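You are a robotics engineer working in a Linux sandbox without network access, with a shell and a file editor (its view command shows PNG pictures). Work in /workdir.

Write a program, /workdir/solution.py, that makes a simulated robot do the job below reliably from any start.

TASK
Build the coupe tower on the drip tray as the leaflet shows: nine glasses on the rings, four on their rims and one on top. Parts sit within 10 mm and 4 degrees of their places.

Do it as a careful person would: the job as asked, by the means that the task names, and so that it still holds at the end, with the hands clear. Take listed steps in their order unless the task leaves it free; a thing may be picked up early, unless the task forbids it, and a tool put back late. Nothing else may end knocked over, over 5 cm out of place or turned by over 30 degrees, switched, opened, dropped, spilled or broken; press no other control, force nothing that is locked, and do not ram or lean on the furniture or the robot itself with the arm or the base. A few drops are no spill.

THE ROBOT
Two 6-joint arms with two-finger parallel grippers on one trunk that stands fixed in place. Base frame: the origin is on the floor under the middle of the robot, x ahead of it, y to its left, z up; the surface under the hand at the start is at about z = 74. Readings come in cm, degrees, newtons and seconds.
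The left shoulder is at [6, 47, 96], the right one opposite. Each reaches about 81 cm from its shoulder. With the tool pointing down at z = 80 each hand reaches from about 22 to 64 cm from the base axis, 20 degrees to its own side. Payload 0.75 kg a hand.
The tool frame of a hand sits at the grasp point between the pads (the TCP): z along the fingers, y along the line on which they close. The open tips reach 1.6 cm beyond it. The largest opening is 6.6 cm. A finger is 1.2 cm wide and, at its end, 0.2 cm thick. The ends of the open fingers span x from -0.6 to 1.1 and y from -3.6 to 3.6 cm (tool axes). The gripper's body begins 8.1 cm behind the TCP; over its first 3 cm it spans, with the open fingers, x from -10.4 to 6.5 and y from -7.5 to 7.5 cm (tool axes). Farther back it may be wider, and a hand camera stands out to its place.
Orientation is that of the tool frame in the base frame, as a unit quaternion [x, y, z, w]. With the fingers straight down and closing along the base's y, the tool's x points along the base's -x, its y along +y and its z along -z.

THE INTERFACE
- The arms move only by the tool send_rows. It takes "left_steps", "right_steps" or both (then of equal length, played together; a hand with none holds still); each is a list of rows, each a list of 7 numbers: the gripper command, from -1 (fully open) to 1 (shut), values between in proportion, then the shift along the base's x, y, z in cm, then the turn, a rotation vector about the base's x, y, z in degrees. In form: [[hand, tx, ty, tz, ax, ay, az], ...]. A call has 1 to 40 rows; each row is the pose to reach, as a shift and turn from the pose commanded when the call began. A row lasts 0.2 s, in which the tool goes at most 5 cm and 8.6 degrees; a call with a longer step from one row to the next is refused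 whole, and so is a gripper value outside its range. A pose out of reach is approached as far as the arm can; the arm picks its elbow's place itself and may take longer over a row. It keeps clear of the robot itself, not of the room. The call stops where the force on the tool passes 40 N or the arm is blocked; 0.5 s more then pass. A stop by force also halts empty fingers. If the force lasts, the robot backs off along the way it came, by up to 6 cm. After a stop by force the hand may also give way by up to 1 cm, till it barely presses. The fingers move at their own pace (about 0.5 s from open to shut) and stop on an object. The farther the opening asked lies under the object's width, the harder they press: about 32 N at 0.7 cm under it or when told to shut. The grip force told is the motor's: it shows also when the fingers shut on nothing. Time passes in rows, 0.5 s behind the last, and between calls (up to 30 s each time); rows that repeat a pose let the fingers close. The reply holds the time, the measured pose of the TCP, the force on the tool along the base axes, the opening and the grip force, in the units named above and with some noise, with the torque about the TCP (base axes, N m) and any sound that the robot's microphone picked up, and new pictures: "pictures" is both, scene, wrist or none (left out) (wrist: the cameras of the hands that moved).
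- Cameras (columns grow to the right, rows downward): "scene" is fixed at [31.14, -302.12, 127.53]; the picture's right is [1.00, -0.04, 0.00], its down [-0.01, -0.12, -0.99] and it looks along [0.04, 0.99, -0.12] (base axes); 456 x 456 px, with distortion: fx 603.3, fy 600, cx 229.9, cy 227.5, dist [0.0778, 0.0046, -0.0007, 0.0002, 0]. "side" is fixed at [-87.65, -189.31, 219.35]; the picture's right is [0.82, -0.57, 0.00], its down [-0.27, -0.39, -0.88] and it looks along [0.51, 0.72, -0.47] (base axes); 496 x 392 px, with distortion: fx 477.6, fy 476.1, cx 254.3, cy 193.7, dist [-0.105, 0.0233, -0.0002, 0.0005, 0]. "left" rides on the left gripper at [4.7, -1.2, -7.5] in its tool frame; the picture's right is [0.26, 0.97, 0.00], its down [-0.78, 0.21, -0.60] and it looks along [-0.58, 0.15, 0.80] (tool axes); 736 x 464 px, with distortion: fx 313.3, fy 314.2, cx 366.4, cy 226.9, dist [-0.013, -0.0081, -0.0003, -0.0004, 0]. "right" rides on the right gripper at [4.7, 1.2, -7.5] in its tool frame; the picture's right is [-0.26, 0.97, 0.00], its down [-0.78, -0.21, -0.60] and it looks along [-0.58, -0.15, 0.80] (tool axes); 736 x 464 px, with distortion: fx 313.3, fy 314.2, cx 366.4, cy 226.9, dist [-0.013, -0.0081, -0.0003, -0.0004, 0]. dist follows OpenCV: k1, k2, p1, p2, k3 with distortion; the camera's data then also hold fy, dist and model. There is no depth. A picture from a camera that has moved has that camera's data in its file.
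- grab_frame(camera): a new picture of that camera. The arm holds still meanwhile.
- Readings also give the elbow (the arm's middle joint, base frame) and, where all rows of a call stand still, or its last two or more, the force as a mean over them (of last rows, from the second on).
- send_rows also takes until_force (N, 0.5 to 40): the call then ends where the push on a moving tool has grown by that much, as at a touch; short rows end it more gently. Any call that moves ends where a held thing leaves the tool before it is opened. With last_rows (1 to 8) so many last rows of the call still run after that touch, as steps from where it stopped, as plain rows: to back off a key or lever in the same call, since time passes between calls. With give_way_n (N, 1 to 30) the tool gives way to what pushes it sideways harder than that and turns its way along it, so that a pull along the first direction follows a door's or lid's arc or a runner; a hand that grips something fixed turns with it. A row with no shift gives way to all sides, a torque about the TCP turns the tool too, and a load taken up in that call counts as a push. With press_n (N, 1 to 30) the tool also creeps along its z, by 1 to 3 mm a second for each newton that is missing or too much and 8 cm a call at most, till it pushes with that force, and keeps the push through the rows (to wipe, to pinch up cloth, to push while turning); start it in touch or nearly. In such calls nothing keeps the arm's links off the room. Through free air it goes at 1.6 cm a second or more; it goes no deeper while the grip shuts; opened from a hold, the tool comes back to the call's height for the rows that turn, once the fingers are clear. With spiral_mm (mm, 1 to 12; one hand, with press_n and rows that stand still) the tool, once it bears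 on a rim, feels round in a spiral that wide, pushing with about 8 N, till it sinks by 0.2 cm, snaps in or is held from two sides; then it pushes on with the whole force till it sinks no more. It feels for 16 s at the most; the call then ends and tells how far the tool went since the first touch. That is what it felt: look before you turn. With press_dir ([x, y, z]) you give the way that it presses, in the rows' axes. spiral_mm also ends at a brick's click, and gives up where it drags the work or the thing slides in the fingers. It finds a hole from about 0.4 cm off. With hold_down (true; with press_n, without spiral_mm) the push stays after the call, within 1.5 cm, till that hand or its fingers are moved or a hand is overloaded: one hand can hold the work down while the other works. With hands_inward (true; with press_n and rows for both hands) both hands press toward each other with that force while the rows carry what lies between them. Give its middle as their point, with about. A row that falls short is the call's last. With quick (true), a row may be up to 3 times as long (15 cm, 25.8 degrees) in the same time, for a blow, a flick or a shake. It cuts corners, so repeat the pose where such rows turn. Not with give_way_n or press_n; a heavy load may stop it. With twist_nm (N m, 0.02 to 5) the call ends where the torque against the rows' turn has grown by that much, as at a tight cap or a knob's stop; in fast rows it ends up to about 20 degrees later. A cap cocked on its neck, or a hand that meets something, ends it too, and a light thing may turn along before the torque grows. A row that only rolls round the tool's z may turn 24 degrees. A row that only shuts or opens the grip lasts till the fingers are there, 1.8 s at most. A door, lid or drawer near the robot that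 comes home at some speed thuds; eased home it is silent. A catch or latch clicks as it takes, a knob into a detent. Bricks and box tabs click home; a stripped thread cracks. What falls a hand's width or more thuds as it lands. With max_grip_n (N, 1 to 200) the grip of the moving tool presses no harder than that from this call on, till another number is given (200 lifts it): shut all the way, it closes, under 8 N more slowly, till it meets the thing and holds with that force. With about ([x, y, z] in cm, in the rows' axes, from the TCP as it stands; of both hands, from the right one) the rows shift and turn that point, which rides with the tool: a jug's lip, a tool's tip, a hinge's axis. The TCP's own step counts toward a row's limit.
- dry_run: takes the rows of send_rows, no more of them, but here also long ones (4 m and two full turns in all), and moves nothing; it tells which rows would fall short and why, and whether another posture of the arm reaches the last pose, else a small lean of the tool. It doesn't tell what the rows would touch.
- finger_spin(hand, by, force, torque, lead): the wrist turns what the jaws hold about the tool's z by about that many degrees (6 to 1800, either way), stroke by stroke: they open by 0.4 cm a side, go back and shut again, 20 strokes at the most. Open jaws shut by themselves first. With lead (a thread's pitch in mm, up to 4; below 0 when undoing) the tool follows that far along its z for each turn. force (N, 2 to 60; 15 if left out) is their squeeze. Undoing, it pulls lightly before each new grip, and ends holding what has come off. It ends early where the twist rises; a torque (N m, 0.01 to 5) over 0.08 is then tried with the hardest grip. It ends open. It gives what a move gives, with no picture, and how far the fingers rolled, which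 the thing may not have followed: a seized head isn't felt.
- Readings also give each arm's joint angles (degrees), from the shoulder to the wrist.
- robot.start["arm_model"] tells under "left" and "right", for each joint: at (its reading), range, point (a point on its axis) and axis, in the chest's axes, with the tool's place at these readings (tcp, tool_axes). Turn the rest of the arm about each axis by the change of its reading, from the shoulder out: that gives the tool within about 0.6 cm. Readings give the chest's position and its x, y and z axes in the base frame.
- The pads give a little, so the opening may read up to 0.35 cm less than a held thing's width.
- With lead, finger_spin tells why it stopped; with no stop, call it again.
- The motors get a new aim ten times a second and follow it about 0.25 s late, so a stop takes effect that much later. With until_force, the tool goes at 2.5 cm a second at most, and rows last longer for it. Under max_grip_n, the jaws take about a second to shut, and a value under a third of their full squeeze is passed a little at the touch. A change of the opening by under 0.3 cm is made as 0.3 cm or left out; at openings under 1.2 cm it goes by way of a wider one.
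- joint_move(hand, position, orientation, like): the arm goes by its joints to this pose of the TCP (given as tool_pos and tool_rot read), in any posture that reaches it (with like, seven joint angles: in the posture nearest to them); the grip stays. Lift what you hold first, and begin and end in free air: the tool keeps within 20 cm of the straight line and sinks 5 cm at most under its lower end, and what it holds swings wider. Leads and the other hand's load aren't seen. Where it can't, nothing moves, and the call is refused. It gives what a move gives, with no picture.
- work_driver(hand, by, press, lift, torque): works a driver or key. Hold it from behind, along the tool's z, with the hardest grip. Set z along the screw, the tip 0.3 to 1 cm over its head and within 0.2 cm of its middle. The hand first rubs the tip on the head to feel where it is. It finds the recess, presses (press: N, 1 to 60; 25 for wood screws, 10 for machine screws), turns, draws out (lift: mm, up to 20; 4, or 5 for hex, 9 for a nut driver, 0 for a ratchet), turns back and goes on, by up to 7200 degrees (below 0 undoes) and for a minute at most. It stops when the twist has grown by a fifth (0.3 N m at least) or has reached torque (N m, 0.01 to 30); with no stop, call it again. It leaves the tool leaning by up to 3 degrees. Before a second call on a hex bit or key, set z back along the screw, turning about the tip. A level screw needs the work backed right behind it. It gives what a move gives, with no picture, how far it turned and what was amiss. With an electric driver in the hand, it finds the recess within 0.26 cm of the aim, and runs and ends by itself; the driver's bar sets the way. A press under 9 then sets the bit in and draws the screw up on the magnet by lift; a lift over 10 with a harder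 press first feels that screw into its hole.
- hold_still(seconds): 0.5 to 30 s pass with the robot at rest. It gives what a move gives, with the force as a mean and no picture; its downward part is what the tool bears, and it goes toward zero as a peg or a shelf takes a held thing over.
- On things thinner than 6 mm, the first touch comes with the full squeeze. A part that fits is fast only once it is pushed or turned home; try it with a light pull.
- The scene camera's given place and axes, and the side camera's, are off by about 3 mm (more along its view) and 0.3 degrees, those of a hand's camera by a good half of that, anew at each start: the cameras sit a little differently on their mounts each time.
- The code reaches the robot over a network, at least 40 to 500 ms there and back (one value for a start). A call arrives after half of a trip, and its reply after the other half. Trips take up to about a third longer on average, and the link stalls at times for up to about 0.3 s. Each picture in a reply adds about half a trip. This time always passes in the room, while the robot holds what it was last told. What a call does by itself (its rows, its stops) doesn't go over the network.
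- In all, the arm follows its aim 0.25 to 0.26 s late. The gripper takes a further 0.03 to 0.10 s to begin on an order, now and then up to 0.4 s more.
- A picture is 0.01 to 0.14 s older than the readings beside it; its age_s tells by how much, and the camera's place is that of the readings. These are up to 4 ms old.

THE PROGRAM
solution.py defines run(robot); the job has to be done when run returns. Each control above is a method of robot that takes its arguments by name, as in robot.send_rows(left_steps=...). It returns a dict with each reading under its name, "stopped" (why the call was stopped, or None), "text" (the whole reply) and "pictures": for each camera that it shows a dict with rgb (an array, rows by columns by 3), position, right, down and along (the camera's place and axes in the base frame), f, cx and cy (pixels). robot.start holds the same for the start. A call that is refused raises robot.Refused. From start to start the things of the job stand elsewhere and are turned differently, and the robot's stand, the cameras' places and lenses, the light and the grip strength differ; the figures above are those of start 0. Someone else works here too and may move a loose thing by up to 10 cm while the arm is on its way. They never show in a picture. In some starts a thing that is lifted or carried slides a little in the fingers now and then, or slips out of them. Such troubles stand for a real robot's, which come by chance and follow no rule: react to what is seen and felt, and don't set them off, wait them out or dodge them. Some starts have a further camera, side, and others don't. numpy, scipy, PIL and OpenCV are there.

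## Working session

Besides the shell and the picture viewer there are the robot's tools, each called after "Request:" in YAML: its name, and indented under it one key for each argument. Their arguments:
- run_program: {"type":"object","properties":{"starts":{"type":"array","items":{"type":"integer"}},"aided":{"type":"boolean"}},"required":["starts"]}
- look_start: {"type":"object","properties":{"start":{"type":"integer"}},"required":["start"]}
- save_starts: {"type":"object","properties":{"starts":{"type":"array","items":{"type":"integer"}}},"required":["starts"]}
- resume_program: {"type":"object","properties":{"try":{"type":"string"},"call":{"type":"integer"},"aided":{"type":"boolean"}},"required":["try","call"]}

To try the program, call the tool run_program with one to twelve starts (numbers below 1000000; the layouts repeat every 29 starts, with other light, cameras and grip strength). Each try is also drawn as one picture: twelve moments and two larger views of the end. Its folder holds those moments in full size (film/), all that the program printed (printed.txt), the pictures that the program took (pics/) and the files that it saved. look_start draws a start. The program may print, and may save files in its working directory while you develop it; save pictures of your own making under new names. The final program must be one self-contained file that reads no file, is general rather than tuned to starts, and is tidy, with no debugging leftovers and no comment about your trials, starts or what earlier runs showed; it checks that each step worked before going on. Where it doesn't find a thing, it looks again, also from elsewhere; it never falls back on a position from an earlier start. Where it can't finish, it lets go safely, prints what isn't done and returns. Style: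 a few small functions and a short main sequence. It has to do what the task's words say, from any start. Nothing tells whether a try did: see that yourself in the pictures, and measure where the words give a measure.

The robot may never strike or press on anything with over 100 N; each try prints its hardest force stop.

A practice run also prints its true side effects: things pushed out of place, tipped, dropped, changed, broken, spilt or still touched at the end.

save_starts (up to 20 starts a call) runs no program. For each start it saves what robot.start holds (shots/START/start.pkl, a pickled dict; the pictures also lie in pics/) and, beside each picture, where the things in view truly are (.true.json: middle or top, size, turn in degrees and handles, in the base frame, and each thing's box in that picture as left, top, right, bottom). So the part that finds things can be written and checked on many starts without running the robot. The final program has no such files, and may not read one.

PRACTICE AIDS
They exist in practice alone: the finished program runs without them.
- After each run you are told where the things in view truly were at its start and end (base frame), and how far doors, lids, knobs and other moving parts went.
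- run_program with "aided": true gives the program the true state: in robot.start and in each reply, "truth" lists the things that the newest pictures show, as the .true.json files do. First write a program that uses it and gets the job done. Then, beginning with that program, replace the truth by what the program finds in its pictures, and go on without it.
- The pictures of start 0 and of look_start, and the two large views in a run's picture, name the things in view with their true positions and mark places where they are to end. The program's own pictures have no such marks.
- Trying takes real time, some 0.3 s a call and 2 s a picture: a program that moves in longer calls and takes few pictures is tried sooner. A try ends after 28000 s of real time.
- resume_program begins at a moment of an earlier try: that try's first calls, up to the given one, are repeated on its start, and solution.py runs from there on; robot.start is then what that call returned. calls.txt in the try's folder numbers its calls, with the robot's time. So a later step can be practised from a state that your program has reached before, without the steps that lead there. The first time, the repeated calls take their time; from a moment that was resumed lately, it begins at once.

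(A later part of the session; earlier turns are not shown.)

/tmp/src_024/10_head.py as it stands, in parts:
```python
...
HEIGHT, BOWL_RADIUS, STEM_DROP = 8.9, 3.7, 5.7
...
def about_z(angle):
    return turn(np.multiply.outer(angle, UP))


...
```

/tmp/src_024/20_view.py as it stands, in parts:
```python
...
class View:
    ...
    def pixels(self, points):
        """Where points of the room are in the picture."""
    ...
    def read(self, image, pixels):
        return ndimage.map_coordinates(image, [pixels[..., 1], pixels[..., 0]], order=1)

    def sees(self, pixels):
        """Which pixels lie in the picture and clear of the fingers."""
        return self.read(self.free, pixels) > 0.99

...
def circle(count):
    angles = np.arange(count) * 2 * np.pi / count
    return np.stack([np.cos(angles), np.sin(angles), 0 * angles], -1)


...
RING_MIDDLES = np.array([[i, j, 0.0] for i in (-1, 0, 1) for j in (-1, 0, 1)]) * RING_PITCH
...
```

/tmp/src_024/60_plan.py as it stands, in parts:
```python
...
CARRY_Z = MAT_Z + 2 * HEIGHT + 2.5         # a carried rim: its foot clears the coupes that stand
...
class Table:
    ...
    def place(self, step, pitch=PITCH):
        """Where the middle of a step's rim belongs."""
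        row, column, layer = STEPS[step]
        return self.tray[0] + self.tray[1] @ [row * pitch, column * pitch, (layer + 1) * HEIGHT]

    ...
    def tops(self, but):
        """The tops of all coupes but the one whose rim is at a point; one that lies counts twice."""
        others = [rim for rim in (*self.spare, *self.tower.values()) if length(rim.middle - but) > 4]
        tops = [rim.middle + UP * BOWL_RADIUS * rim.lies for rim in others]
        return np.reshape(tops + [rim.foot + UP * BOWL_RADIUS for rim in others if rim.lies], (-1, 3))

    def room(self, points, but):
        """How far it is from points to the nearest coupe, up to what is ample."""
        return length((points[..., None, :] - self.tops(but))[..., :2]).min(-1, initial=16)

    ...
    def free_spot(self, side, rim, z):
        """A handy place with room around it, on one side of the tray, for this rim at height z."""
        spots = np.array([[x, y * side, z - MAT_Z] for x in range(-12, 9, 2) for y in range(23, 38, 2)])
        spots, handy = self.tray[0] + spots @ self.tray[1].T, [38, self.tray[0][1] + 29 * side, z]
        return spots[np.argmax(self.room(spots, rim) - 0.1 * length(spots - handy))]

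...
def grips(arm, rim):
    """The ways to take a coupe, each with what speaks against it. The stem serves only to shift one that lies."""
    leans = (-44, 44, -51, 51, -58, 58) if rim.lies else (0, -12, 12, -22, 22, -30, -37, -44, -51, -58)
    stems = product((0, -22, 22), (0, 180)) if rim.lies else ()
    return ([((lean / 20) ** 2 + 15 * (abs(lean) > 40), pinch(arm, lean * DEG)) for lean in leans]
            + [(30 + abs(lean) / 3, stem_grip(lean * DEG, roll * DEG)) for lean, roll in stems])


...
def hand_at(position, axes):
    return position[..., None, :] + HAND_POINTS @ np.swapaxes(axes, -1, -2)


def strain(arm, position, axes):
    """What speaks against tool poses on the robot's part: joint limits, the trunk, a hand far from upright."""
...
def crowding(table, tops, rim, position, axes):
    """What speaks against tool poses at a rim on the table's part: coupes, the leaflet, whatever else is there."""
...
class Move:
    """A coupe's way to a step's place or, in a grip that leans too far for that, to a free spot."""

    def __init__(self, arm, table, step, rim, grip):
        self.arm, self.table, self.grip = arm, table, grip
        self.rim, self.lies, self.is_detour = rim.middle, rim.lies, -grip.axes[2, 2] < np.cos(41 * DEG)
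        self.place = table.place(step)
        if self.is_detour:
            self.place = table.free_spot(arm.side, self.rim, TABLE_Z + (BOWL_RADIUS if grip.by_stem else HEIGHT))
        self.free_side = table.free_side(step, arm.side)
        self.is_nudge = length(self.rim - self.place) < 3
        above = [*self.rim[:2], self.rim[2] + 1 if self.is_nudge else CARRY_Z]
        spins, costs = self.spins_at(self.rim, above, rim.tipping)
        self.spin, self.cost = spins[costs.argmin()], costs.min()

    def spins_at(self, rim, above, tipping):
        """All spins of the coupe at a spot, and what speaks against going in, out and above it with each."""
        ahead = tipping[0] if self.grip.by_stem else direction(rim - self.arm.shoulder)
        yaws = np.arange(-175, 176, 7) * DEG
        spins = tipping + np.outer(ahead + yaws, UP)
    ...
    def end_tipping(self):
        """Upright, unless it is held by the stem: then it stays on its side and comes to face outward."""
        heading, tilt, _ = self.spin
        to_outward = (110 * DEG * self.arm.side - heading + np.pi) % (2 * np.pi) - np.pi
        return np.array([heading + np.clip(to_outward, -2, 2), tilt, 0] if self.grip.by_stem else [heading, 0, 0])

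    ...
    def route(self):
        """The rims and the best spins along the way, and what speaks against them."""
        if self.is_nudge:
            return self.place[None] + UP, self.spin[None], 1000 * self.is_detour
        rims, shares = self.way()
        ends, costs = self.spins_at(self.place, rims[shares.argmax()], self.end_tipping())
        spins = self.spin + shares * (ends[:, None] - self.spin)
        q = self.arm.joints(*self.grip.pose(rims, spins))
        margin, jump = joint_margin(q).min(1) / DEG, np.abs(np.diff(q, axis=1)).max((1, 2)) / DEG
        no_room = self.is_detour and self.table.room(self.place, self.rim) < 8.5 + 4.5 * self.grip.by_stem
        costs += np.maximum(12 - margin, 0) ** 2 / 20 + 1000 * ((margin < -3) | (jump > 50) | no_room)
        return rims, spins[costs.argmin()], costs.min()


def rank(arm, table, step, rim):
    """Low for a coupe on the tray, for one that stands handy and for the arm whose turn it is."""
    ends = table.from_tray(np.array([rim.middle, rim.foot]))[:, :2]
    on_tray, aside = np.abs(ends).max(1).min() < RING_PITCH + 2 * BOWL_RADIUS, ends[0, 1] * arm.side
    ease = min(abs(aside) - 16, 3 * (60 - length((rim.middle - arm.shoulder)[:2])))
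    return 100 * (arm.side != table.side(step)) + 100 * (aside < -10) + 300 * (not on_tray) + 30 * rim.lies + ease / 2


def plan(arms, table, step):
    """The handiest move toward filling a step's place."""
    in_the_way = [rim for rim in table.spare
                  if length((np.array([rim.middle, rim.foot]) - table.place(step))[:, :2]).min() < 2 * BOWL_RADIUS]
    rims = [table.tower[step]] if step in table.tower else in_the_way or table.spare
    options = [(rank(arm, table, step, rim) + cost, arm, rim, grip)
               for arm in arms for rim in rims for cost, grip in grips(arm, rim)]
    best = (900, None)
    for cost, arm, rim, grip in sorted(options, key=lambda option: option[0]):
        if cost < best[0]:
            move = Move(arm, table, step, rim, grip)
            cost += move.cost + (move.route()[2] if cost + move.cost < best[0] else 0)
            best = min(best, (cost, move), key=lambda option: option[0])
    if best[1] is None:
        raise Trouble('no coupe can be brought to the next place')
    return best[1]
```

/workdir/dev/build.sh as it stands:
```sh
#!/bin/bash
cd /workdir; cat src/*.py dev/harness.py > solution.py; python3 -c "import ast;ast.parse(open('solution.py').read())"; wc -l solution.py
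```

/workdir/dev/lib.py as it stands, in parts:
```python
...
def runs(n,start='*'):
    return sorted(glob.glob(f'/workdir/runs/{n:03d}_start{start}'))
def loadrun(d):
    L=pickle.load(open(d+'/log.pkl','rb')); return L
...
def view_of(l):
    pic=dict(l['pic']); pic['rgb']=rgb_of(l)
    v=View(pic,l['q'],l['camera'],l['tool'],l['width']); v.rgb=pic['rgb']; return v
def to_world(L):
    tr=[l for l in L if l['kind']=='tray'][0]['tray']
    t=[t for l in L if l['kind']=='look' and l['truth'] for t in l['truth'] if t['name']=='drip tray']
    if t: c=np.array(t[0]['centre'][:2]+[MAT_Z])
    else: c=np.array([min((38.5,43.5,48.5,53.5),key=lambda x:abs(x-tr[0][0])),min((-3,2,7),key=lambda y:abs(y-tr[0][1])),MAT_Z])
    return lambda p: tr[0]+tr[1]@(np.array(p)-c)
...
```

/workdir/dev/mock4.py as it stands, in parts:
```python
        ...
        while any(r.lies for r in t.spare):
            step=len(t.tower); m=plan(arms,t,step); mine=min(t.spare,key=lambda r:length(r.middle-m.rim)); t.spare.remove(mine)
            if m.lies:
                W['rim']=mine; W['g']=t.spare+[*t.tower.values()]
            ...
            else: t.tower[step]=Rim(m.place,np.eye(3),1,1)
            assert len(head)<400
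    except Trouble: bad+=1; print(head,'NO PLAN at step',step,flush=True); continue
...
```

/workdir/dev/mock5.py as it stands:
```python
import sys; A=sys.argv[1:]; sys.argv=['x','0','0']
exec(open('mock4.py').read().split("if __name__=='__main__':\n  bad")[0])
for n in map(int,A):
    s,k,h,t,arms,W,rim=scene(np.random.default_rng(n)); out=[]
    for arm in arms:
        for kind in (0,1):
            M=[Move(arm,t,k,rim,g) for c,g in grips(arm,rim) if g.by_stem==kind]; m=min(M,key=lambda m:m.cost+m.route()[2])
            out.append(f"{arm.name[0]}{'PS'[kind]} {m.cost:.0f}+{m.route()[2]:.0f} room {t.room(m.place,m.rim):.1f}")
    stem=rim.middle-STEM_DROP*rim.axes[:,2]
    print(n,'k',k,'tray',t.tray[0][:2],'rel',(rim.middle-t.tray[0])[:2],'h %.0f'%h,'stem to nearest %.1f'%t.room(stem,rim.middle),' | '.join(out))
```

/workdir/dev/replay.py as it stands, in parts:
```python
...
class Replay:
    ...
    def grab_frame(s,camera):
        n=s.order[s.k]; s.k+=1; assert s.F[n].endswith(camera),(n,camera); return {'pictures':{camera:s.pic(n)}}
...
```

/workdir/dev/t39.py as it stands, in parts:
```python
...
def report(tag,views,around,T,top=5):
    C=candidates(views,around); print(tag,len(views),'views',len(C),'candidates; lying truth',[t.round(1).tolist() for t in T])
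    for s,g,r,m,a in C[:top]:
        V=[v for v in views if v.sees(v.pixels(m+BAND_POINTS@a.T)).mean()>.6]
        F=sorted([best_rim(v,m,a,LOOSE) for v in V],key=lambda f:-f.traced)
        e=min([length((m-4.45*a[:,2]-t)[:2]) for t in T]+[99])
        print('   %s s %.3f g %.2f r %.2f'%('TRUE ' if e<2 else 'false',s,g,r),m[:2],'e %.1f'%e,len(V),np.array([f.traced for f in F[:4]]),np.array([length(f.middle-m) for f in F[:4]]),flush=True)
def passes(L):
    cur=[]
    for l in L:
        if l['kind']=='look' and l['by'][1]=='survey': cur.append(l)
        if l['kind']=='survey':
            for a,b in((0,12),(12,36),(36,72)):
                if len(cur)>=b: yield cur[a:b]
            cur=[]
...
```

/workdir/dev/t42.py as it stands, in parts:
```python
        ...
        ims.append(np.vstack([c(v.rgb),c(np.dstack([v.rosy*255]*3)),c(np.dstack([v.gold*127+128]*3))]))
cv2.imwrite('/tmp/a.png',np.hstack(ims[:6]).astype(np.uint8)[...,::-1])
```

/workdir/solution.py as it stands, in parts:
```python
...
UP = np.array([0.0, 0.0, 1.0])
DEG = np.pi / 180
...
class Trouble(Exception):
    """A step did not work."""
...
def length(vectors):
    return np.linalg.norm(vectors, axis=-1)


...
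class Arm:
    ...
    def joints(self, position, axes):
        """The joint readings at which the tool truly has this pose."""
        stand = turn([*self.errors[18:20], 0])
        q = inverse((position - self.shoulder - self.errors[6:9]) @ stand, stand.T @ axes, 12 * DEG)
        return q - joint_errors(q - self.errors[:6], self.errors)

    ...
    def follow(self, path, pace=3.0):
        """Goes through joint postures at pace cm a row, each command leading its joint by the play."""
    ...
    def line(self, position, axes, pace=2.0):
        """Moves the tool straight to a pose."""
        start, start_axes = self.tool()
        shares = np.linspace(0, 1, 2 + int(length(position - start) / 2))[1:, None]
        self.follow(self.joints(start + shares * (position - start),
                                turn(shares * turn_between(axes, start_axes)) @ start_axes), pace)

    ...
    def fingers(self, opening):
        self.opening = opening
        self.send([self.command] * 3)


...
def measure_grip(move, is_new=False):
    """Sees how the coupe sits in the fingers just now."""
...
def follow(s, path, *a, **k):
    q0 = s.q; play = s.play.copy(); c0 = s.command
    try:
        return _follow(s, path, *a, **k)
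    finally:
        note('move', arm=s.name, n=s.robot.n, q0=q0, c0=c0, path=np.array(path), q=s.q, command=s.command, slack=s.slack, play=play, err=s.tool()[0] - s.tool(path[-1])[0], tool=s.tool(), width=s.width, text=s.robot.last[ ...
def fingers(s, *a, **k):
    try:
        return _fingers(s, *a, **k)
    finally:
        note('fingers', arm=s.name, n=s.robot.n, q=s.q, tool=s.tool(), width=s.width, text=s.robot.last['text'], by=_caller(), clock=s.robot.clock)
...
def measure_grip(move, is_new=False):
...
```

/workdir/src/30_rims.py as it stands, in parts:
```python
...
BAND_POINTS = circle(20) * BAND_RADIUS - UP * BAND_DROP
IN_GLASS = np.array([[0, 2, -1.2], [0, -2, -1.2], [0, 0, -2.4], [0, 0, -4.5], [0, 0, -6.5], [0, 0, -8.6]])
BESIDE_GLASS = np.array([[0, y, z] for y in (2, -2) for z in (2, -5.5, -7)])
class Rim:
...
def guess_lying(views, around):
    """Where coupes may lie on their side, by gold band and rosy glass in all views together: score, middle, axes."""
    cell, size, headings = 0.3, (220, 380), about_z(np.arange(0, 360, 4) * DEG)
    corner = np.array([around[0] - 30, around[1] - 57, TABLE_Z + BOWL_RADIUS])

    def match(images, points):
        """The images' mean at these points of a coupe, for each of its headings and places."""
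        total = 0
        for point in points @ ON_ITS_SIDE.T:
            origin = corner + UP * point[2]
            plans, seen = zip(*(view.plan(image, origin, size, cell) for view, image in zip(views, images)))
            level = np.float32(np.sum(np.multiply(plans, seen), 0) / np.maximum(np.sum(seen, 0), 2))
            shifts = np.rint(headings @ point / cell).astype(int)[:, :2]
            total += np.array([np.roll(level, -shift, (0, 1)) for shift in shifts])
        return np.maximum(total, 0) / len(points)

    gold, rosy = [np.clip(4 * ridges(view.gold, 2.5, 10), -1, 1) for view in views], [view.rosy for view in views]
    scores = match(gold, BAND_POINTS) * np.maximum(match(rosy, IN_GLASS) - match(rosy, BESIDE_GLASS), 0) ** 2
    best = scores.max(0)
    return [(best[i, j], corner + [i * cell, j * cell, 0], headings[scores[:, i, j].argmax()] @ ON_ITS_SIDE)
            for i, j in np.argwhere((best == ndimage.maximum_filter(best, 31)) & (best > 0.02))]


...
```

```bash
cd /workdir/dev; python3 - <<'EOF'
p='/workdir/src/60_plan.py'; s=open(p).read()
s=s.replace("for x in range(-12, 9, 2) for y in range(23, 38, 2)])","for x in range(-12, 13, 2) for y in range(23, 40, 2)])")
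s=s.replace("""        self.spin, self.cost = spins[costs.argmin()], costs.min()
""","""        self.spin, self.cost = spins[costs.argmin()], costs.min()
        if self.is_detour and table.room(self.place, self.rim) < 8.5 + 1.5 * grip.by_stem:
            self.cost += 1000
        if grip.by_stem:
            self.place += about_z(self.end_tipping()[0])[:, 0] * HEIGHT / 2       # so that its middle is on the spot
""")
s=s.replace("""        no_room = self.is_detour and self.table.room(self.place, self.rim) < 8.5 + 4.5 * self.grip.by_stem
        costs += np.maximum(12 - margin, 0) ** 2 / 20 + 1000 * ((margin < -3) | (jump > 50) | no_room)
""","""        costs += np.maximum(12 - margin, 0) ** 2 / 20 + 1000 * ((margin < -3) | (jump > 50))
""")
open(p,'w').write(s)
EOF
(timeout 500 python3 mock4.py 0 40 > /tmp/m4a2.txt 2>&1 &); timeout 500 python3 mock4.py 40 40 > /tmp/m4b2.txt 2>&1; sleep 15; cat /tmp/m4a2.txt /tmp/m4b2.txt | grep -i "plan\|lower\|let_go\|Error"; python3 mock5.py $(grep -h 'NO PLAN' /tmp/m4a2.txt /tmp/m4b2.txt | cut -d: -f1)
```

```text
9: lay 12 k 10 rel [ 3.7 -5.3] h 101 NO PLAN at step 10
11: lay 3 k 1 rel [16.1 15.4] h 53 NO PLAN at step 1
13: lay 25 k 10 rel [11.6 -5.7] h 28 NO PLAN at step 10
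27: lay 0 k 8 rel [-5.2 -6.2] h 106 NO PLAN at step 8
34: lay 1 k 0 rel [6.2 6.1] h 188 | step 0 pinch l 4+26 {'hand': (0.6, 'lower')}
35: lay 2 k 4 rel [ 7.1 19.5] h 35 | step 4 STEM l 1+8 | step 11 pinch l 2+3 {'leaf': (1.7, 'lower'), 'gleaf': (0.1, 'lower')}
no plan 4 of 40
42: lay 2 k 9 rel [3.5 5. ] h 200 NO PLAN at step 9
44: lay 19 k 1 rel [3.2 1.5] h 244 NO PLAN at step 1
48: lay 3 k 4 rel [3.7 3.1] h 278 NO PLAN at step 4
50: lay 20 k 10 rel [13.5 -8.5] h 13 NO PLAN at step 10
64: lay 14 k 11 rel [-12.4  -0.4] h 172 NO PLAN at step 11
70: lay 18 k 4 rel [2.2 4.9] h 267 NO PLAN at step 4
74: lay 5 k 10 rel [ 2.1 -4.1] h 48 NO PLAN at step 10
no plan 7 of 40
9 k 10 tray [43.5  2. ] rel [ 3.7 -5.3] h 101 stem to nearest 4.3 lP 1062+3 room 16.0 | lS 2092+1016 room 14.0 | rP 1085+1033 room 16.0 | rS 1060+0 room 13.4
11 k 1 tray [38.5 -3. ] rel [16.1 15.4] h 53 stem to nearest 11.9 lP 1022+17 room 8.4 | lS 1041+33 room 7.0 | rP 1051+1098 room 10.8 | rS 1054+1028 room 11.9
13 k 10 tray [38.5  7. ] rel [11.6 -5.7] h 28 stem to nearest 1.4 lP 1111+9 room 15.5 | lS 1061+0 room 11.0 | rP 2135+1028 room 16.0 | rS 1061+1 room 13.0
27 k 8 tray [48.5  7. ] rel [-5.2 -6.2] h 106 stem to nearest 5.2 lP 1063+5 room 15.0 | lS 1062+1017 room 12.3 | rP 2098+1042 room 14.6 | rS 1061+1025 room 14.1
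42 k 9 tray [38.5 -3. ] rel [3.5 5. ] h 200 stem to nearest 1.4 lP 1063+3 room 16.0 | lS 1061+1 room 13.3 | rP 1064+4 room 15.0 | rS 1067+1020 room 11.8
44 k 1 tray [48.5  7. ] rel [3.2 1.5] h 244 stem to nearest 6.9 lP 1045+1031 room 13.7 | lS 1061+17 room 11.6 | rP 1025+1061 room 8.9 | rS 2081+1025 room 5.9
48 k 4 tray [38.5 -3. ] rel [3.7 3.1] h 278 stem to nearest 5.1 lP 2098+1032 room 15.2 | lS 1060+0 room 16.0 | rP 1063+35 room 10.8 | rS 1061+23 room 8.2
50 k 10 tray [38.5 -3. ] rel [13.5 -8.5] h 13 stem to nearest 1.9 lP 1056+1020 room 16.0 | lS 1097+0 room 11.9 | rP 1061+1039 room 16.0 | rS 1060+0 room 13.3
64 k 11 tray [38.5  2. ] rel [-12.4  -0.4] h 172 stem to nearest 1.6 lP 1066+26 room 16.0 | lS 1060+1 room 14.9 | rP 2089+13 room 16.0 | rS 1060+2 room 12.8
70 k 4 tray [38.5 -3. ] rel [2.2 4.9] h 267 stem to nearest 6.0 lP 2087+1033 room 14.0 | lS 1060+7 room 10.6 | rP 1063+18 room 10.0 | rS 2062+1059 room 6.2
74 k 10 tray [38.5  2. ] rel [ 2.1 -4.1] h 48 stem to nearest 1.8 lP 1063+4 room 16.0 | lS 1061+1017 room 16.0 | rP 2095+1031 room 16.0 | rS 1060+0 room 13.9
```

```bash
cd /workdir/dev; sed -i 's/for x in range(-12, 13, 2) for y in range(23, 40, 2)/for x in range(-12, 11, 2) for y in range(23, 40, 2)/' ../src/60_plan.py
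cat > e12.py <<'EOF'

# experiment: at some steps the coupe is let go, tipped, over a free part of the tray
_carry, _fill, _survey2 = carry, fill, survey
STATE = dict(drop=False, rng=None, done=set())
def show_truth(robot, tag):
    T = [t for t in robot.grab_frame(camera='scene')['truth'] if t['name'] == 'coupe' and t['tilt'] > 3]
    print('  ', tag, 'call', robot.n, [(t['centre'], t['tilt']) for t in T])
def fill(arms, table, step, attempt):
    STATE['drop'] = step in (0, 2, 4, 6) and step not in STATE['done'] and not any(r.lies for r in table.spare)
    if STATE['drop']: STATE['done'].add(step)
    return _fill(arms, table, step, attempt)
def survey(arms, table, **k):
    if STATE['done']: show_truth(arms[0].robot, 'truth')
    return _survey2(arms, table, **k)
def carry(move):
    if not STATE['drop'] or move.lies or move.is_nudge: return _carry(move)
    arm, table = move.arm, move.table
    rng = STATE['rng'] = STATE['rng'] or np.random.default_rng(int(abs(move.rim[0]) * 1000))
    arm.line(*move.grip.pose(move.rim + UP * 2, move.spin)); measure_grip(move, True)
    arm.line(*move.grip.pose(np.array([*move.rim[:2], CARRY_Z]), move.spin))
    rims, spins, _ = move.route()
    for _ in range(3000):
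        spot = table.tray[0] + [rng.uniform(-11, 9), arm.side * rng.uniform(0, 17), HEIGHT + 4]
        h = rng.uniform(0, 2 * np.pi); spin = np.array([h, 32 * DEG, spins[-1][2]])
        ahead = spot + 3 * np.array([np.cos(h), np.sin(h), 0]); behind = spot - 4 * np.array([np.cos(h), np.sin(h), 0])
        if table.room(np.array([spot, ahead, behind]), move.rim).min() < 8.5: continue
        pose = move.grip.pose(spot, spin)
        if strain(arm, *pose) < 25 and hand_at(*pose)[:, 2].min() > 85 and crowding(table, table.tops(move.rim), spot, *pose) < 5: break
    else:
        print('no drop spot'); arm.follow(arm.joints(*move.grip.pose(rims, spins))); return spins[-1]
    k = np.argmax(length((rims - rims[-1])[:, :2]) < 12) + 1
    arm.follow(arm.joints(*move.grip.pose(rims[:k], spins[:k])))
    arm.line(*move.grip.pose(np.array([*spot[:2], CARRY_Z]), spins[-1])); arm.line(*move.grip.pose(spot, spins[-1])); arm.line(*pose)
    arm.fingers(4.0); print('DROP at', (spot - table.tray[0]).round(1), 'heading', round(h / DEG))
    raise Trouble('test drop')
EOF
./build.sh; cat e12.py >> ../solution.py
```

```text
1168 solution.py
```

Request:
run_program:
  starts: [116,118,121,124]
  aided: true

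```text
start 116: the program ran to its end; ended at 991 s after 741 calls; force stops 0; side effects: none; picture: runs/027_start116/film.png
truly, at the start (base frame, cm): coupe middle [35.5, 26.5, 78.4], turned 90.0 degrees; coupe middle [45.0, 25.4, 78.4], turned 84.0 degrees; coupe middle [55.6, 26.3, 78.4], turned 80.0 degrees; coupe middle [40.9, 36.3, 78.4], turned 82.0 degrees; coupe middle [45.1, 47.1, 78.4], turned 94.0 degrees; coupe middle [74.5, 38.7, 78.4], turned 0.0 degrees; coupe middle [63.7, 41.9, 78.4], turned 64.0 degrees; coupe middle [35.8, -11.9, 78.4], turned 97.0 degrees; coupe middle [69.2, -19.8, 78.4], turned -7.0 degrees; coupe middle [57.2, -11.7, 78.4], turned 81.0 degrees; coupe middle [34.6, -23.8, 78.4], turned 72.0 degrees; coupe middle [58.8, -21.8, 78.4], turned 101.0 degrees; coupe middle [62.8, -34.2, 78.4], turned 46.0 degrees; coupe middle [48.6, -23.6, 78.4], turned 93.0 degrees; absinthe glass middle [35.5, -57.0, 79.0], turned 90.0 degrees; absinthe glass middle [45.0, -57.0, 79.0], turned 90.0 degrees
truly, at the end (base frame, cm): coupe middle [56.4, 14.9, 78.9], turned 63.0 degrees; coupe middle [48.6, 6.8, 96.7], turned 14.0 degrees; coupe middle [56.7, 7.0, 78.9], turned 7.0 degrees; coupe middle [52.5, 10.9, 87.8], turned 17.0 degrees; coupe middle [44.7, 10.8, 87.8], turned 44.0 degrees; coupe middle [40.6, 14.8, 78.9], turned -46.0 degrees; coupe middle [48.6, 14.8, 78.9], turned 118.0 degrees; coupe middle [48.6, -1.1, 78.9], turned 147.0 degrees; coupe middle [48.5, 6.7, 78.9], turned 14.0 degrees; coupe middle [56.4, -0.9, 78.9], turned 126.0 degrees; coupe middle [44.7, 2.9, 87.8], turned 164.0 degrees; coupe middle [40.6, 7.0, 78.9], turned 155.0 degrees; coupe middle [40.4, -1.0, 78.9], turned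 24.0 degrees; coupe middle [52.5, 2.9, 87.8], turned -147.0 degrees; absinthe glass middle [36.7, -47.5, 79.0], turned 90.0 degrees; absinthe glass middle [46.2, -47.5, 79.0], turned 90.0 degrees
survey 12 views 14 spare
DROP at [-10.6   9.   12.9] heading 339
Trying again: test drop.
   truth call 115 [([37.1, 16.0, 77.5], 82)]
survey 12 views 14 spare ('lying', [41.6, 12.3, 77.7], 0.13)
shifts left [41.6 12.3 77.7] [-28.  85. -28.] lean -90 cost 10 call 141
   truth call 171 [([52.6, 37.5, 77.3], 85)]
survey 12 views 14 spare ('lying', [53.3, 40.5, 77.7], 0.13)
   truth call 620 [([52.6, 37.5, 77.3], 85)]
survey 12 views 1 spare ('lying', [53.3, 40.5, 77.7], 0.45)
rights left [53.3 40.5 77.7] [ 84.  85. -92.] lean 58 cost 1 call 646
   truth call 683 []
survey 12 views 1 spare
The tower stands.
SCORE 14 worst 0.5 tilt 0 tray [48.5, 7.0, 74.8]

start 118: the program ran to its end; ended at 384 s after 279 calls; force stops 0; side effects: none; picture: runs/027_start118/film.png
truly, at the start (base frame, cm): coupe middle [24.4, 15.6, 78.4], turned 97.0 degrees; coupe middle [36.5, 16.3, 78.4], turned 85.0 degrees; coupe middle [46.4, 15.5, 78.4], turned 90.0 degrees; coupe middle [31.5, 26.3, 78.4], turned 79.0 degrees; coupe middle [41.3, 25.7, 78.4], turned 90.0 degrees; coupe middle [52.8, 34.7, 78.4], turned 92.0 degrees; coupe middle [39.3, 36.5, 78.4], turned 10.0 degrees; coupe middle [27.4, -23.8, 78.4], turned 85.0 degrees; coupe middle [40.3, -46.6, 78.4], turned -111.0 degrees; coupe middle [43.6, -21.3, 78.4], turned 93.0 degrees; coupe middle [28.2, -33.3, 78.4], turned -179.0 degrees; coupe middle [37.8, -34.0, 78.4], turned 94.0 degrees; coupe middle [69.0, -28.8, 78.4], turned -19.0 degrees; coupe middle [26.1, -48.1, 78.4], turned 17.0 degrees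; drip tray middle [38.5, -3.0, 74.8], turned -90.0 degrees; tower leaflet middle [67.2, 3.5, 87.3], turned -76.0 degrees
truly, at the end (base frame, cm): coupe middle [24.4, 15.6, 78.4], turned 97.0 degrees; coupe middle [36.5, 16.3, 78.4], turned 85.0 degrees; coupe middle [46.3, 5.0, 78.9], turned 58.0 degrees; coupe middle [31.5, 26.3, 78.4], turned 79.0 degrees; coupe middle [41.3, 25.7, 78.4], turned 90.0 degrees; coupe middle [52.8, 34.7, 78.4], turned 92.0 degrees; coupe middle [39.3, 36.5, 78.4], turned 10.0 degrees; coupe middle [27.4, -23.8, 78.4], turned 85.0 degrees; coupe middle [40.3, -46.6, 78.4], turned -111.0 degrees; coupe middle [45.8, -6.9, 77.8], turned 72.0 degrees; coupe middle [28.2, -33.3, 78.4], turned -179.0 degrees; coupe middle [37.8, -34.0, 78.4], turned 94.0 degrees; coupe middle [46.3, -3.2, 78.9], turned -35.0 degrees; coupe middle [26.1, -48.1, 78.4], turned 17.0 degrees; absinthe glass middle [36.2, -57.5, 79.0], turned 90.0 degrees; absinthe glass middle [26.7, -57.5, 79.0], turned 90.0 degrees
survey 12 views 14 spare
DROP at [ 1.5 -4.7 12.9] heading 15
Trying again: test drop.
   truth call 115 []
survey 12 views 14 spare
DROP at [  5.1 -10.1  12.9] heading 352
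Trying again: test drop.
   truth call 242 [([45.8, -6.9, 77.8], 85)]
survey 12 views 12 spare ('lying', [51.4, -7.3, 77.7], 0.23)
Not done: no coupe can be brought to the next place. 2 of 14 coupes are in the tower.
SCORE 14 worst 19.44 tilt 85 tray [38.5, -3.0, 74.8]

start 121: the program ran to its end; ended at 1524 s after 914 calls; force stops 0; side effects: none; picture: runs/027_start121/film.png
truly, at the start (base frame, cm): coupe middle [23.5, 20.6, 78.4], turned 89.0 degrees; coupe middle [34.2, 21.1, 78.4], turned 98.0 degrees; coupe middle [45.5, 21.6, 78.4], turned 87.0 degrees; coupe middle [26.7, 31.5, 78.4], turned 99.0 degrees; coupe middle [67.1, 30.5, 78.4], turned 3.0 degrees; coupe middle [51.7, 32.1, 78.4], turned 84.0 degrees; coupe middle [40.6, 32.1, 78.4], turned -121.0 degrees; coupe middle [23.5, -19.0, 78.4], turned 86.0 degrees; coupe middle [37.7, -16.6, 78.4], turned 89.0 degrees; coupe middle [44.0, -28.2, 78.4], turned -73.0 degrees; coupe middle [32.8, -30.7, 78.4], turned -180.0 degrees; coupe middle [32.7, -42.8, 78.4], turned -4.0 degrees; coupe middle [48.4, -16.2, 78.4], turned 1.0 degrees; coupe middle [55.6, -28.9, 78.4], turned 180.0 degrees; drip tray middle [38.5, 2.0, 74.8], turned -90.0 degrees; tower leaflet middle [68.2, 2.3, 87.3], turned -76.0 degrees
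truly, at the end (base frame, cm): coupe middle [38.7, 2.2, 96.7], turned -71.0 degrees; coupe middle [46.5, 10.0, 78.9], turned 77.0 degrees; coupe middle [38.4, 10.0, 78.9], turned 64.0 degrees; coupe middle [30.5, 10.1, 78.9], turned 68.0 degrees; coupe middle [46.5, 1.9, 78.9], turned 0.0 degrees; coupe middle [34.9, 6.0, 87.8], turned 101.0 degrees; coupe middle [42.6, 6.2, 87.8], turned 178.0 degrees; coupe middle [38.4, -6.0, 78.9], turned 128.0 degrees; coupe middle [38.5, 1.9, 78.9], turned 117.0 degrees; coupe middle [30.5, 2.1, 78.9], turned -40.0 degrees; coupe middle [42.4, -2.0, 87.8], turned -128.0 degrees; coupe middle [34.6, -2.0, 87.8], turned 56.0 degrees; coupe middle [46.3, -6.0, 78.9], turned 16.0 degrees; coupe middle [30.7, -5.7, 78.9], turned 108.0 degrees; absinthe glass middle [36.2, -52.5, 79.0], turned 90.0 degrees; absinthe glass middle [26.7, -52.5, 79.0], turned 90.0 degrees
survey 12 views 14 spare
DROP at [-6.2  6.9 12.9] heading 26
Trying again: test drop.
   truth call 115 [([33.6, 9.4, 77.8], 85)]
survey 12 views 14 spare ('lying', [39.1, 13.7, 77.7], 0.22)
shifts left [39.1 13.7 77.7] [28. 85. 28.] lean -90 cost 10 call 141
   truth call 171 [([32.8, 40.9, 77.3], 85)]
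survey 36 views 14 spare ('lying', [64.0, -9.7, 77.7], 0.04)
slid 263 [-0.08 -0.28  0.13]
Trying again: a coupe is not where it was.
   truth call 429 [([32.8, 40.9, 77.3], 85)]
survey 12 views 9 spare ('lying', [34.6, 46.7, 77.7], 0.36)
slid 479 [ 0.42 -0.04 -0.01]
slid 667 [-0.01 -0.15  0.32]
   truth call 712 [([32.8, 40.9, 77.3], 85)]
survey 12 views 1 spare ('lying', [34.9, 46.7, 77.7], 0.35)
shifts left [34.9 46.7 77.7] [112.  85. 112.] lean -90 cost 0 call 738
   truth call 765 [([34.3, 31.2, 77.3], 85)]
survey 12 views 1 spare ('lying', [35.8, 36.8, 77.7], 0.39)
   truth call 792 [([34.3, 31.2, 77.3], 85)]
survey 12 views 1 spare ('lying', [36.1, 37.1, 77.7], 0.44)
rights left [36.1 37.1 77.7] [108.  85. -53.] lean 44 cost 4 call 818
   truth call 856 []
survey 12 views 1 spare
The tower stands.
SCORE 14 worst 0.5 tilt 0 tray [38.5, 2.0, 74.8]

start 124: the program ran to its end; ended at 1361 s after 825 calls; force stops 0; side effects: none; picture: runs/027_start124/film.png
truly, at the start (base frame, cm): coupe middle [30.5, 21.5, 78.4], turned 90.0 degrees; coupe middle [40.6, 21.2, 78.4], turned 84.0 degrees; coupe middle [51.5, 23.1, 78.4], turned -53.0 degrees; coupe middle [40.3, 32.1, 78.4], turned 86.0 degrees; coupe middle [36.1, 43.5, 78.4], turned -144.0 degrees; coupe middle [62.0, 37.0, 78.4], turned -58.0 degrees; coupe middle [46.7, 42.7, 78.4], turned -90.0 degrees; coupe middle [31.7, -17.4, 78.4], turned 93.0 degrees; coupe middle [42.0, -16.7, 78.4], turned 87.0 degrees; coupe middle [52.3, -16.7, 78.4], turned 78.0 degrees; coupe middle [36.6, -28.1, 78.4], turned 81.0 degrees; coupe middle [50.7, -36.6, 78.4], turned -75.0 degrees; coupe middle [62.7, -26.6, 78.4], turned 92.0 degrees; coupe middle [35.3, -43.0, 78.4], turned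 170.0 degrees; drip tray middle [43.5, 2.0, 74.8], turned -90.0 degrees; tower leaflet middle [70.5, 5.1, 87.3], turned -88.0 degrees
truly, at the end (base frame, cm): coupe middle [51.3, 9.7, 78.9], turned 8.0 degrees; coupe middle [51.2, 1.8, 78.9], turned -30.0 degrees; coupe middle [43.4, 9.9, 78.9], turned -77.0 degrees; coupe middle [35.5, 9.7, 78.9], turned 59.0 degrees; coupe middle [39.3, -2.0, 87.8], turned 103.0 degrees; coupe middle [47.4, 5.6, 87.8], turned -1.0 degrees; coupe middle [39.6, 6.1, 87.8], turned -151.0 degrees; coupe middle [43.6, -5.9, 78.9], turned 104.0 degrees; coupe middle [51.4, -6.1, 78.9], turned 136.0 degrees; coupe middle [43.6, 2.0, 78.9], turned 131.0 degrees; coupe middle [35.7, 1.8, 78.9], turned 131.0 degrees; coupe middle [35.6, -6.0, 78.9], turned -38.0 degrees; coupe middle [43.5, 1.7, 96.7], turned 85.0 degrees; coupe middle [47.5, -2.1, 87.8], turned -87.0 degrees; absinthe glass middle [41.2, -52.5, 79.0], turned 90.0 degrees; absinthe glass middle [31.7, -52.5, 79.0], turned 90.0 degrees
survey 12 views 14 spare
DROP at [ 7.2  7.  12.9] heading 25
Trying again: test drop.
   truth call 115 []
survey 12 views 14 spare
DROP at [-7.5 -8.6 12.9] heading 311
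Trying again: test drop.
   truth call 240 [([41.9, 11.5, 77.8], 85)]
survey 12 views 12 spare ('lying', [45.0, 13.6, 77.7], 0.37)
shifts left [45.  13.6 77.7] [ 4. 85.  4.] lean -90 cost 10 call 266
   truth call 293 [([32.3, 24.9, 77.3], 85)]
survey 12 views 12 spare ('lying', [28.8, 29.8, 77.7], 0.25)
   truth call 644 [([32.3, 24.9, 77.3], 85)]
survey 12 views 2 spare ('lying', [28.8, 29.8, 77.7], 0.3)
   truth call 704 [([32.3, 24.9, 77.3], 85)]
survey 12 views 1 spare ('lying', [28.8, 30.1, 77.7], 0.37)
rights left [28.8 30.1 77.7] [108.  85. -50.] lean 44 cost 3 call 730
   truth call 767 []
survey 12 views 1 spare
The tower stands.
SCORE 14 worst 0.45 tilt 0 tray [43.5, 2.0, 74.8]
```

```bash
cd /workdir/dev
cat > t43.py <<'EOF'
from lib import *
import t39
d=runs(27,'121')[0]; L=loadrun(d); W=to_world(L); tray=[l for l in L if l['kind']=='tray'][0]['tray']
PP=[P for P in t39.passes(L) if 171<=P[0]['n']<260]
ims=[]
for P in PP:
    T={tuple(t['centre']) for l in P for t in l['truth'] or [] if t['name']=='coupe' and t['tilt']>45}
    V=[view_of(l) for l in P]; t39.report(str(P[0]['n']),V,tray[0],[W(t) for t in T],12)
for pt in([64,-9.7,77.7],[34.6,45,77.7]):
    row=[]
    for v in [view_of(l) for l in PP[0]]+V:
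        p=v.pixels(np.array([pt]))[0]
        if v.sees(p[None])[0]:
            x,y=p.astype(int); im=np.pad(v.rgb,((90,90),(110,110),(0,0))); cv2.circle(im,(x+110,y+90),3,(0,255,0),-1); row.append(im[y:y+180,x:x+220])
    ims.append(np.hstack((row+[row[0]*0]*6)[:6]))
cv2.imwrite('/tmp/a.png',np.vstack(ims).astype(np.uint8)[...,::-1])
EOF
python3 t43.py
```

```text
173 12 views 12 candidates; lying truth [[36.4, 42.7, 77.3]]
   TRUE  s 0.095 g 0.40 r 0.49 [34.62 46.68] e 0.2 2 [1.   0.16] [0.52 0.34]
   false s 0.064 g 0.15 r 0.64 [ 64.02 -10.02] e 63.9 5 [0.66 0.38 0.33 0.33] [0.78 0.59 0.32 0.76]
   false s 0.045 g 0.16 r 0.53 [ 30.72 -27.72] e 68.3 3 [0.38 0.07 0.03] [0.36 0.17 0.09]
   false s 0.042 g 0.27 r 0.40 [ 20.52 -13.02] e 54.0 3 [0.31 0.18 0.07] [0.38 0.59 0.68]
   false s 0.028 g 0.12 r 0.49 [61.02  2.58] e 51.2 4 [0.11 0.05 0.04 0.02] [0.82 0.59 0.23 0.17]
   false s 0.027 g 0.11 r 0.50 [52.02 56.58] e 19.5 5 [0.06 0.   0.   0.  ] [0.21 0.   0.   0.  ]
   false s 0.022 g 0.20 r 0.33 [44.52 15.18] e 25.5 5 [0.17 0.08 0.03 0.03] [0.79 1.15 0.04 0.19]
   false s 0.019 g 0.15 r 0.35 [35.52 16.08] e 22.2 4 [0.22 0.17 0.07 0.05] [0.23 0.22 0.83 0.07]
   false s 0.018 g 0.13 r 0.38 [ 34.02 -13.92] e 55.4 4 [0.21 0.13 0.12 0.03] [2.13 0.04 0.96 0.09]
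   false s 0.016 g 0.12 r 0.36 [28.02 31.68] e 14.4 3 [0.17 0.14 0.13] [0.8  0.14 0.25]
   false s 0.016 g 0.16 r 0.32 [36.12 -8.82] e 55.8 4 [0.28 0.25 0.21 0.16] [0.66 0.66 0.33 1.18]
   false s 0.016 g 0.18 r 0.30 [ 33.12 -37.32] e 83.9 2 [0.24 0.03] [0.28 0.27]
199 24 views 10 candidates; lying truth [[36.4, 42.7, 77.3]]
   false s 0.039 g 0.13 r 0.54 [ 32.22 -37.32] e 84.5 4 [0.35 0.3  0.2  0.2 ] [1.51 0.6  0.26 0.8 ]
   false s 0.039 g 0.15 r 0.50 [64.02 -9.72] e 63.6 11 [0.72 0.63 0.59 0.37] [0.59 0.62 0.5  0.43]
   false s 0.038 g 0.11 r 0.58 [ 65.52 -14.82] e 60.0 10 [0.38 0.29 0.26 0.23] [0.56 0.52 1.23 0.46]
   false s 0.034 g 0.20 r 0.41 [ 46.02 -23.82] e 70.5 4 [0.27 0.24 0.24 0.15] [0.28 0.49 0.1  0.1 ]
   TRUE  s 0.032 g 0.34 r 0.31 [34.92 46.68] e 0.2 7 [0.92 0.88 0.28 0.24] [0.23 0.33 0.25 0.24]
   false s 0.021 g 0.10 r 0.45 [61.62  0.48] e 49.8 10 [0.41 0.37 0.32 0.29] [0.82 0.79 0.53 1.66]
   false s 0.020 g 0.05 r 0.63 [75.42 57.48] e 38.1 10 [0.13 0.   0.   0.  ] [0.48 0.   0.   0.  ]
   false s 0.019 g 0.21 r 0.30 [35.22 16.08] e 22.2 10 [0.36 0.25 0.23 0.21] [0.24 0.59 1.22 0.6 ]
   false s 0.017 g 0.04 r 0.62 [ 9.72 57.48] e 34.8 4 [0. 0. 0. 0.] [0. 0. 0. 0.]
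   false s 0.015 g 0.30 r 0.22 [47.22 15.48] e 25.4 12 [0.43 0.23 0.23 0.22] [1.37 0.15 0.24 0.26]
```

View /tmp/a.png

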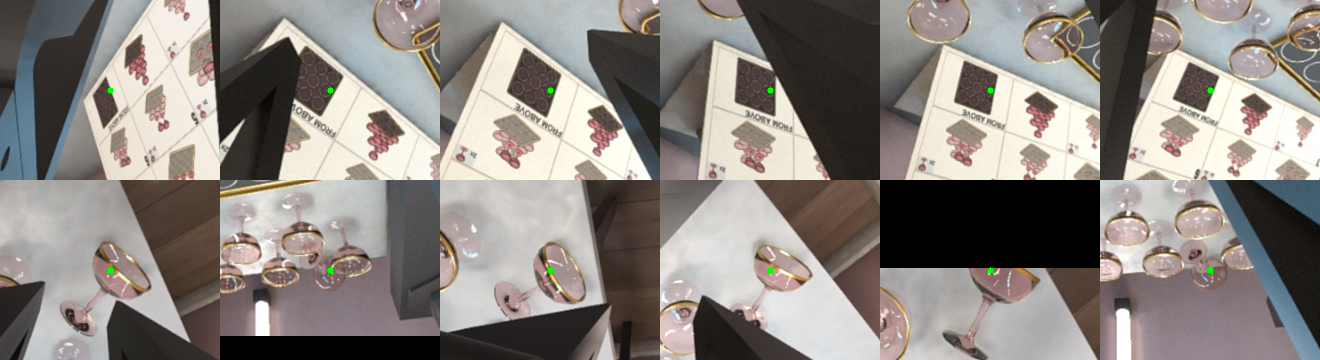

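```bash
cd /workdir/dev; python3 - <<'EOF'
p='/workdir/src/30_rims.py'; s=open(p).read()
old="    scores = match(gold, BAND_POINTS) * np.maximum(match(rosy, IN_GLASS) - match(rosy, BESIDE_GLASS), 0) ** 2\n"
new="""    band, glass = match(gold, BAND_POINTS), np.maximum(match(rosy, IN_GLASS) - match(rosy, BESIDE_GLASS), 0)
    scores = (band > 0.22) * band * glass ** 2
"""
assert old in s; open(p,'w').write(s.replace(old,new))
p='/workdir/src/60_plan.py'; s=open(p).read()
s=s.replace("for y in range(23, 40, 2)","for y in range(23, 38, 2)")
s=s.replace('''    """A coupe's way to a step's place or, in a grip that leans too far for that, to a free spot."""

    def __init__(self, arm, table, step, rim, grip):
        self.arm, self.table, self.grip = arm, table, grip
        self.rim, self.lies, self.is_detour = rim.middle, rim.lies, -grip.axes[2, 2] < np.cos(41 * DEG)
''','''    """A coupe's way to a step's place, or to a free spot if it is to go aside or the grip leans too far."""

    def __init__(self, arm, table, step, rim, grip, aside):
        self.arm, self.table, self.grip = arm, table, grip
        self.rim, self.lies, self.is_detour = rim.middle, rim.lies, aside or -grip.axes[2, 2] < np.cos(41 * DEG)
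''')
old=s[s.index('def plan('):]
new='''def best_move(arms, table, step, rims, aside=False):
    """The handiest move of any of these coupes, if there is one."""
    options = [(rank(arm, table, step, rim) + cost, arm, rim, grip)
               for arm in arms for rim in rims for cost, grip in grips(arm, rim)]
    best = (900, None)
    for cost, arm, rim, grip in sorted(options, key=lambda option: option[0]):
        if cost < best[0]:
            move = Move(arm, table, step, rim, grip, aside)
            cost += move.cost + (move.route()[2] if cost + move.cost < best[0] else 0)
            best = min(best, (cost, move), key=lambda option: option[0])
    return best[1]


def plan(arms, table, step):
    """The next move toward filling a step's place. If a coupe in the way is hemmed in, its neighbour goes aside."""
    in_the_way = [rim for rim in table.spare
                  if length((np.array([rim.middle, rim.foot]) - table.place(step))[:, :2]).min() < 2 * BOWL_RADIUS]
    move = best_move(arms, table, step, [table.tower[step]] if step in table.tower else in_the_way or table.spare)
    if move is None and in_the_way and len(table.tower) < len(RING_MIDDLES):
        stem = (in_the_way[0].middle + in_the_way[0].foot) / 2
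        others = [rim for rim in (*table.spare, *table.tower.values()) if rim not in in_the_way]
        move = best_move(arms, table, step, sorted(others, key=lambda rim: length(rim.middle - stem))[:1], aside=True)
    if move is None:
        raise Trouble('no coupe can be brought to the next place')
    return move
'''
open(p,'w').write(s.replace(old,new))
p='mock4.py'; s=open(p).read()
s=s.replace("step=len(t.tower); m=plan(arms,t,step); mine=min(t.spare,key=lambda r:length(r.middle-m.rim)); t.spare.remove(mine)\n            if m.lies:",
"step=min(set(range(14))-set(t.tower)); m=plan(arms,t,step); mine=min(t.spare+[*t.tower.values()],key=lambda r:length(r.middle-m.rim)); t.spare=[r for r in t.spare if r is not mine]; t.tower={k:r for k,r in t.tower.items() if r is not mine}\n            if m.is_detour and not m.lies: head+=' | ASIDE'\n            if m.lies:")
s=s.replace("assert len(head)<400","if len(head)>200: raise Trouble")
open(p,'w').write(s)
EOF
sed -i 's/Move(arm,t,k,rim,g)/Move(arm,t,k,rim,g,False)/' mock5.py
(timeout 550 python3 mock4.py 0 40 > /tmp/m4a2.txt 2>&1 &); timeout 550 python3 mock4.py 40 40 > /tmp/m4b2.txt 2>&1; sleep 15; cat /tmp/m4a2.txt /tmp/m4b2.txt | grep -i "plan\|lower\|let_go\|Error\|ASIDE"
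```

```text
3: lay 23 k 1 rel [12.4 16.3] h 34 | ASIDE | step 1 STEM l 1+0 | step 13 pinch l 3+3 
9: lay 12 k 10 rel [ 3.7 -5.3] h 101 NO PLAN at step 10
11: lay 3 k 1 rel [16.1 15.4] h 53 | ASIDE NO PLAN at step 1
13: lay 25 k 10 rel [11.6 -5.7] h 28 NO PLAN at step 10
19: lay 17 k 5 rel [-0.1 -7.1] h 112 | ASIDE | ASIDE | ASIDE | ASIDE | ASIDE | ASIDE | ASIDE | ASIDE | ASIDE | ASIDE | ASIDE | ASIDE | ASIDE | ASIDE | ASIDE | ASIDE | ASIDE | ASIDE | ASIDE | ASIDE | ASIDE NO PLAN at step 5
20: lay 25 k 3 rel [-4.8 -6.3] h 147 | step 3 pinch l 8+35 {'hand': (0.2, 'lower'), 'trunk': (0.7, 'pick_up')}
27: lay 0 k 8 rel [-5.2 -6.2] h 106 | ASIDE | ASIDE | step 5 pinch l 37+5 {'hand': (0.4, 'pick_up')}
34: lay 1 k 0 rel [6.2 6.1] h 188 | step 0 pinch l 4+26 {'hand': (0.6, 'lower')}
no plan 4 of 40
42: lay 2 k 9 rel [3.5 5. ] h 200 NO PLAN at step 9
44: lay 19 k 1 rel [3.2 1.5] h 244 | ASIDE | ASIDE NO PLAN at step 0
48: lay 3 k 4 rel [3.7 3.1] h 278 | ASIDE | step 1 STEM l 10+0 | step 11 pinch l 3+5 {'glass': (0.0, 'carry')}
50: lay 20 k 10 rel [13.5 -8.5] h 13 NO PLAN at step 10
64: lay 14 k 11 rel [-12.4  -0.4] h 172 NO PLAN at step 11
65: lay 5 k 0 rel [14.2  6.3] h 327 | ASIDE | ASIDE | ASIDE | ASIDE | ASIDE | ASIDE | ASIDE | ASIDE | ASIDE | ASIDE | ASIDE | ASIDE | ASIDE | ASIDE | ASIDE | ASIDE | ASIDE | ASIDE | ASIDE | ASIDE | ASIDE NO PLAN at step 1
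68: lay 14 k 5 rel [ -7.7 -13. ] h 220 | step 5 pinch r 15+76 {'joint': (1.5, 'carry'), 'trunk': (-0.3, 'lower')}
70: lay 18 k 4 rel [2.2 4.9] h 267 | ASIDE | step 1 STEM l 10+0 | step 11 STEM l 0+0 | step 11 pinch l 2+3 
73: lay 23 k 5 rel [  7.6 -13.2] h 12 | ASIDE | step 2 STEM r 14+12 | step 12 STEM r 1+0 | step 12 pinch r 3+3 
74: lay 5 k 10 rel [ 2.1 -4.1] h 48 NO PLAN at step 10
no plan 6 of 40
```

```bash
cd /workdir/dev
sed -e 's/step in (0, 2, 4, 6) and/step in (2, 5) and/' -e 's/spot = table.tray\[0\] + \[rng.uniform(-11, 9), arm.side \* rng.uniform(0, 17), HEIGHT + 4\]/spot = table.tray[0] + [rng.uniform(3, 6) - 7.9 * (len(table.tower) > 3), arm.side * rng.uniform(9, 11), HEIGHT + 4]/' -e 's/h = rng.uniform(0, 2 \* np.pi)/h = rng.uniform(-.4, .4)/' e12.py > e12b.py; diff e12.py e12b.py; ./build.sh; cat e12b.py >> ../solution.py
```

```text
9c9
<     STATE['drop'] = step in (0, 2, 4, 6) and step not in STATE['done'] and not any(r.lies for r in table.spare)
---
>     STATE['drop'] = step in (2, 5) and step not in STATE['done'] and not any(r.lies for r in table.spare)
23,24c23,24
<         spot = table.tray[0] + [rng.uniform(-11, 9), arm.side * rng.uniform(0, 17), HEIGHT + 4]
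<         h = rng.uniform(0, 2 * np.pi); spin = np.array([h, 32 * DEG, spins[-1][2]])
---
>         spot = table.tray[0] + [rng.uniform(3, 6) - 7.9 * (len(table.tower) > 3), arm.side * rng.uniform(9, 11), HEIGHT + 4]
>         h = rng.uniform(-.4, .4); spin = np.array([h, 32 * DEG, spins[-1][2]])
1178 solution.py
```

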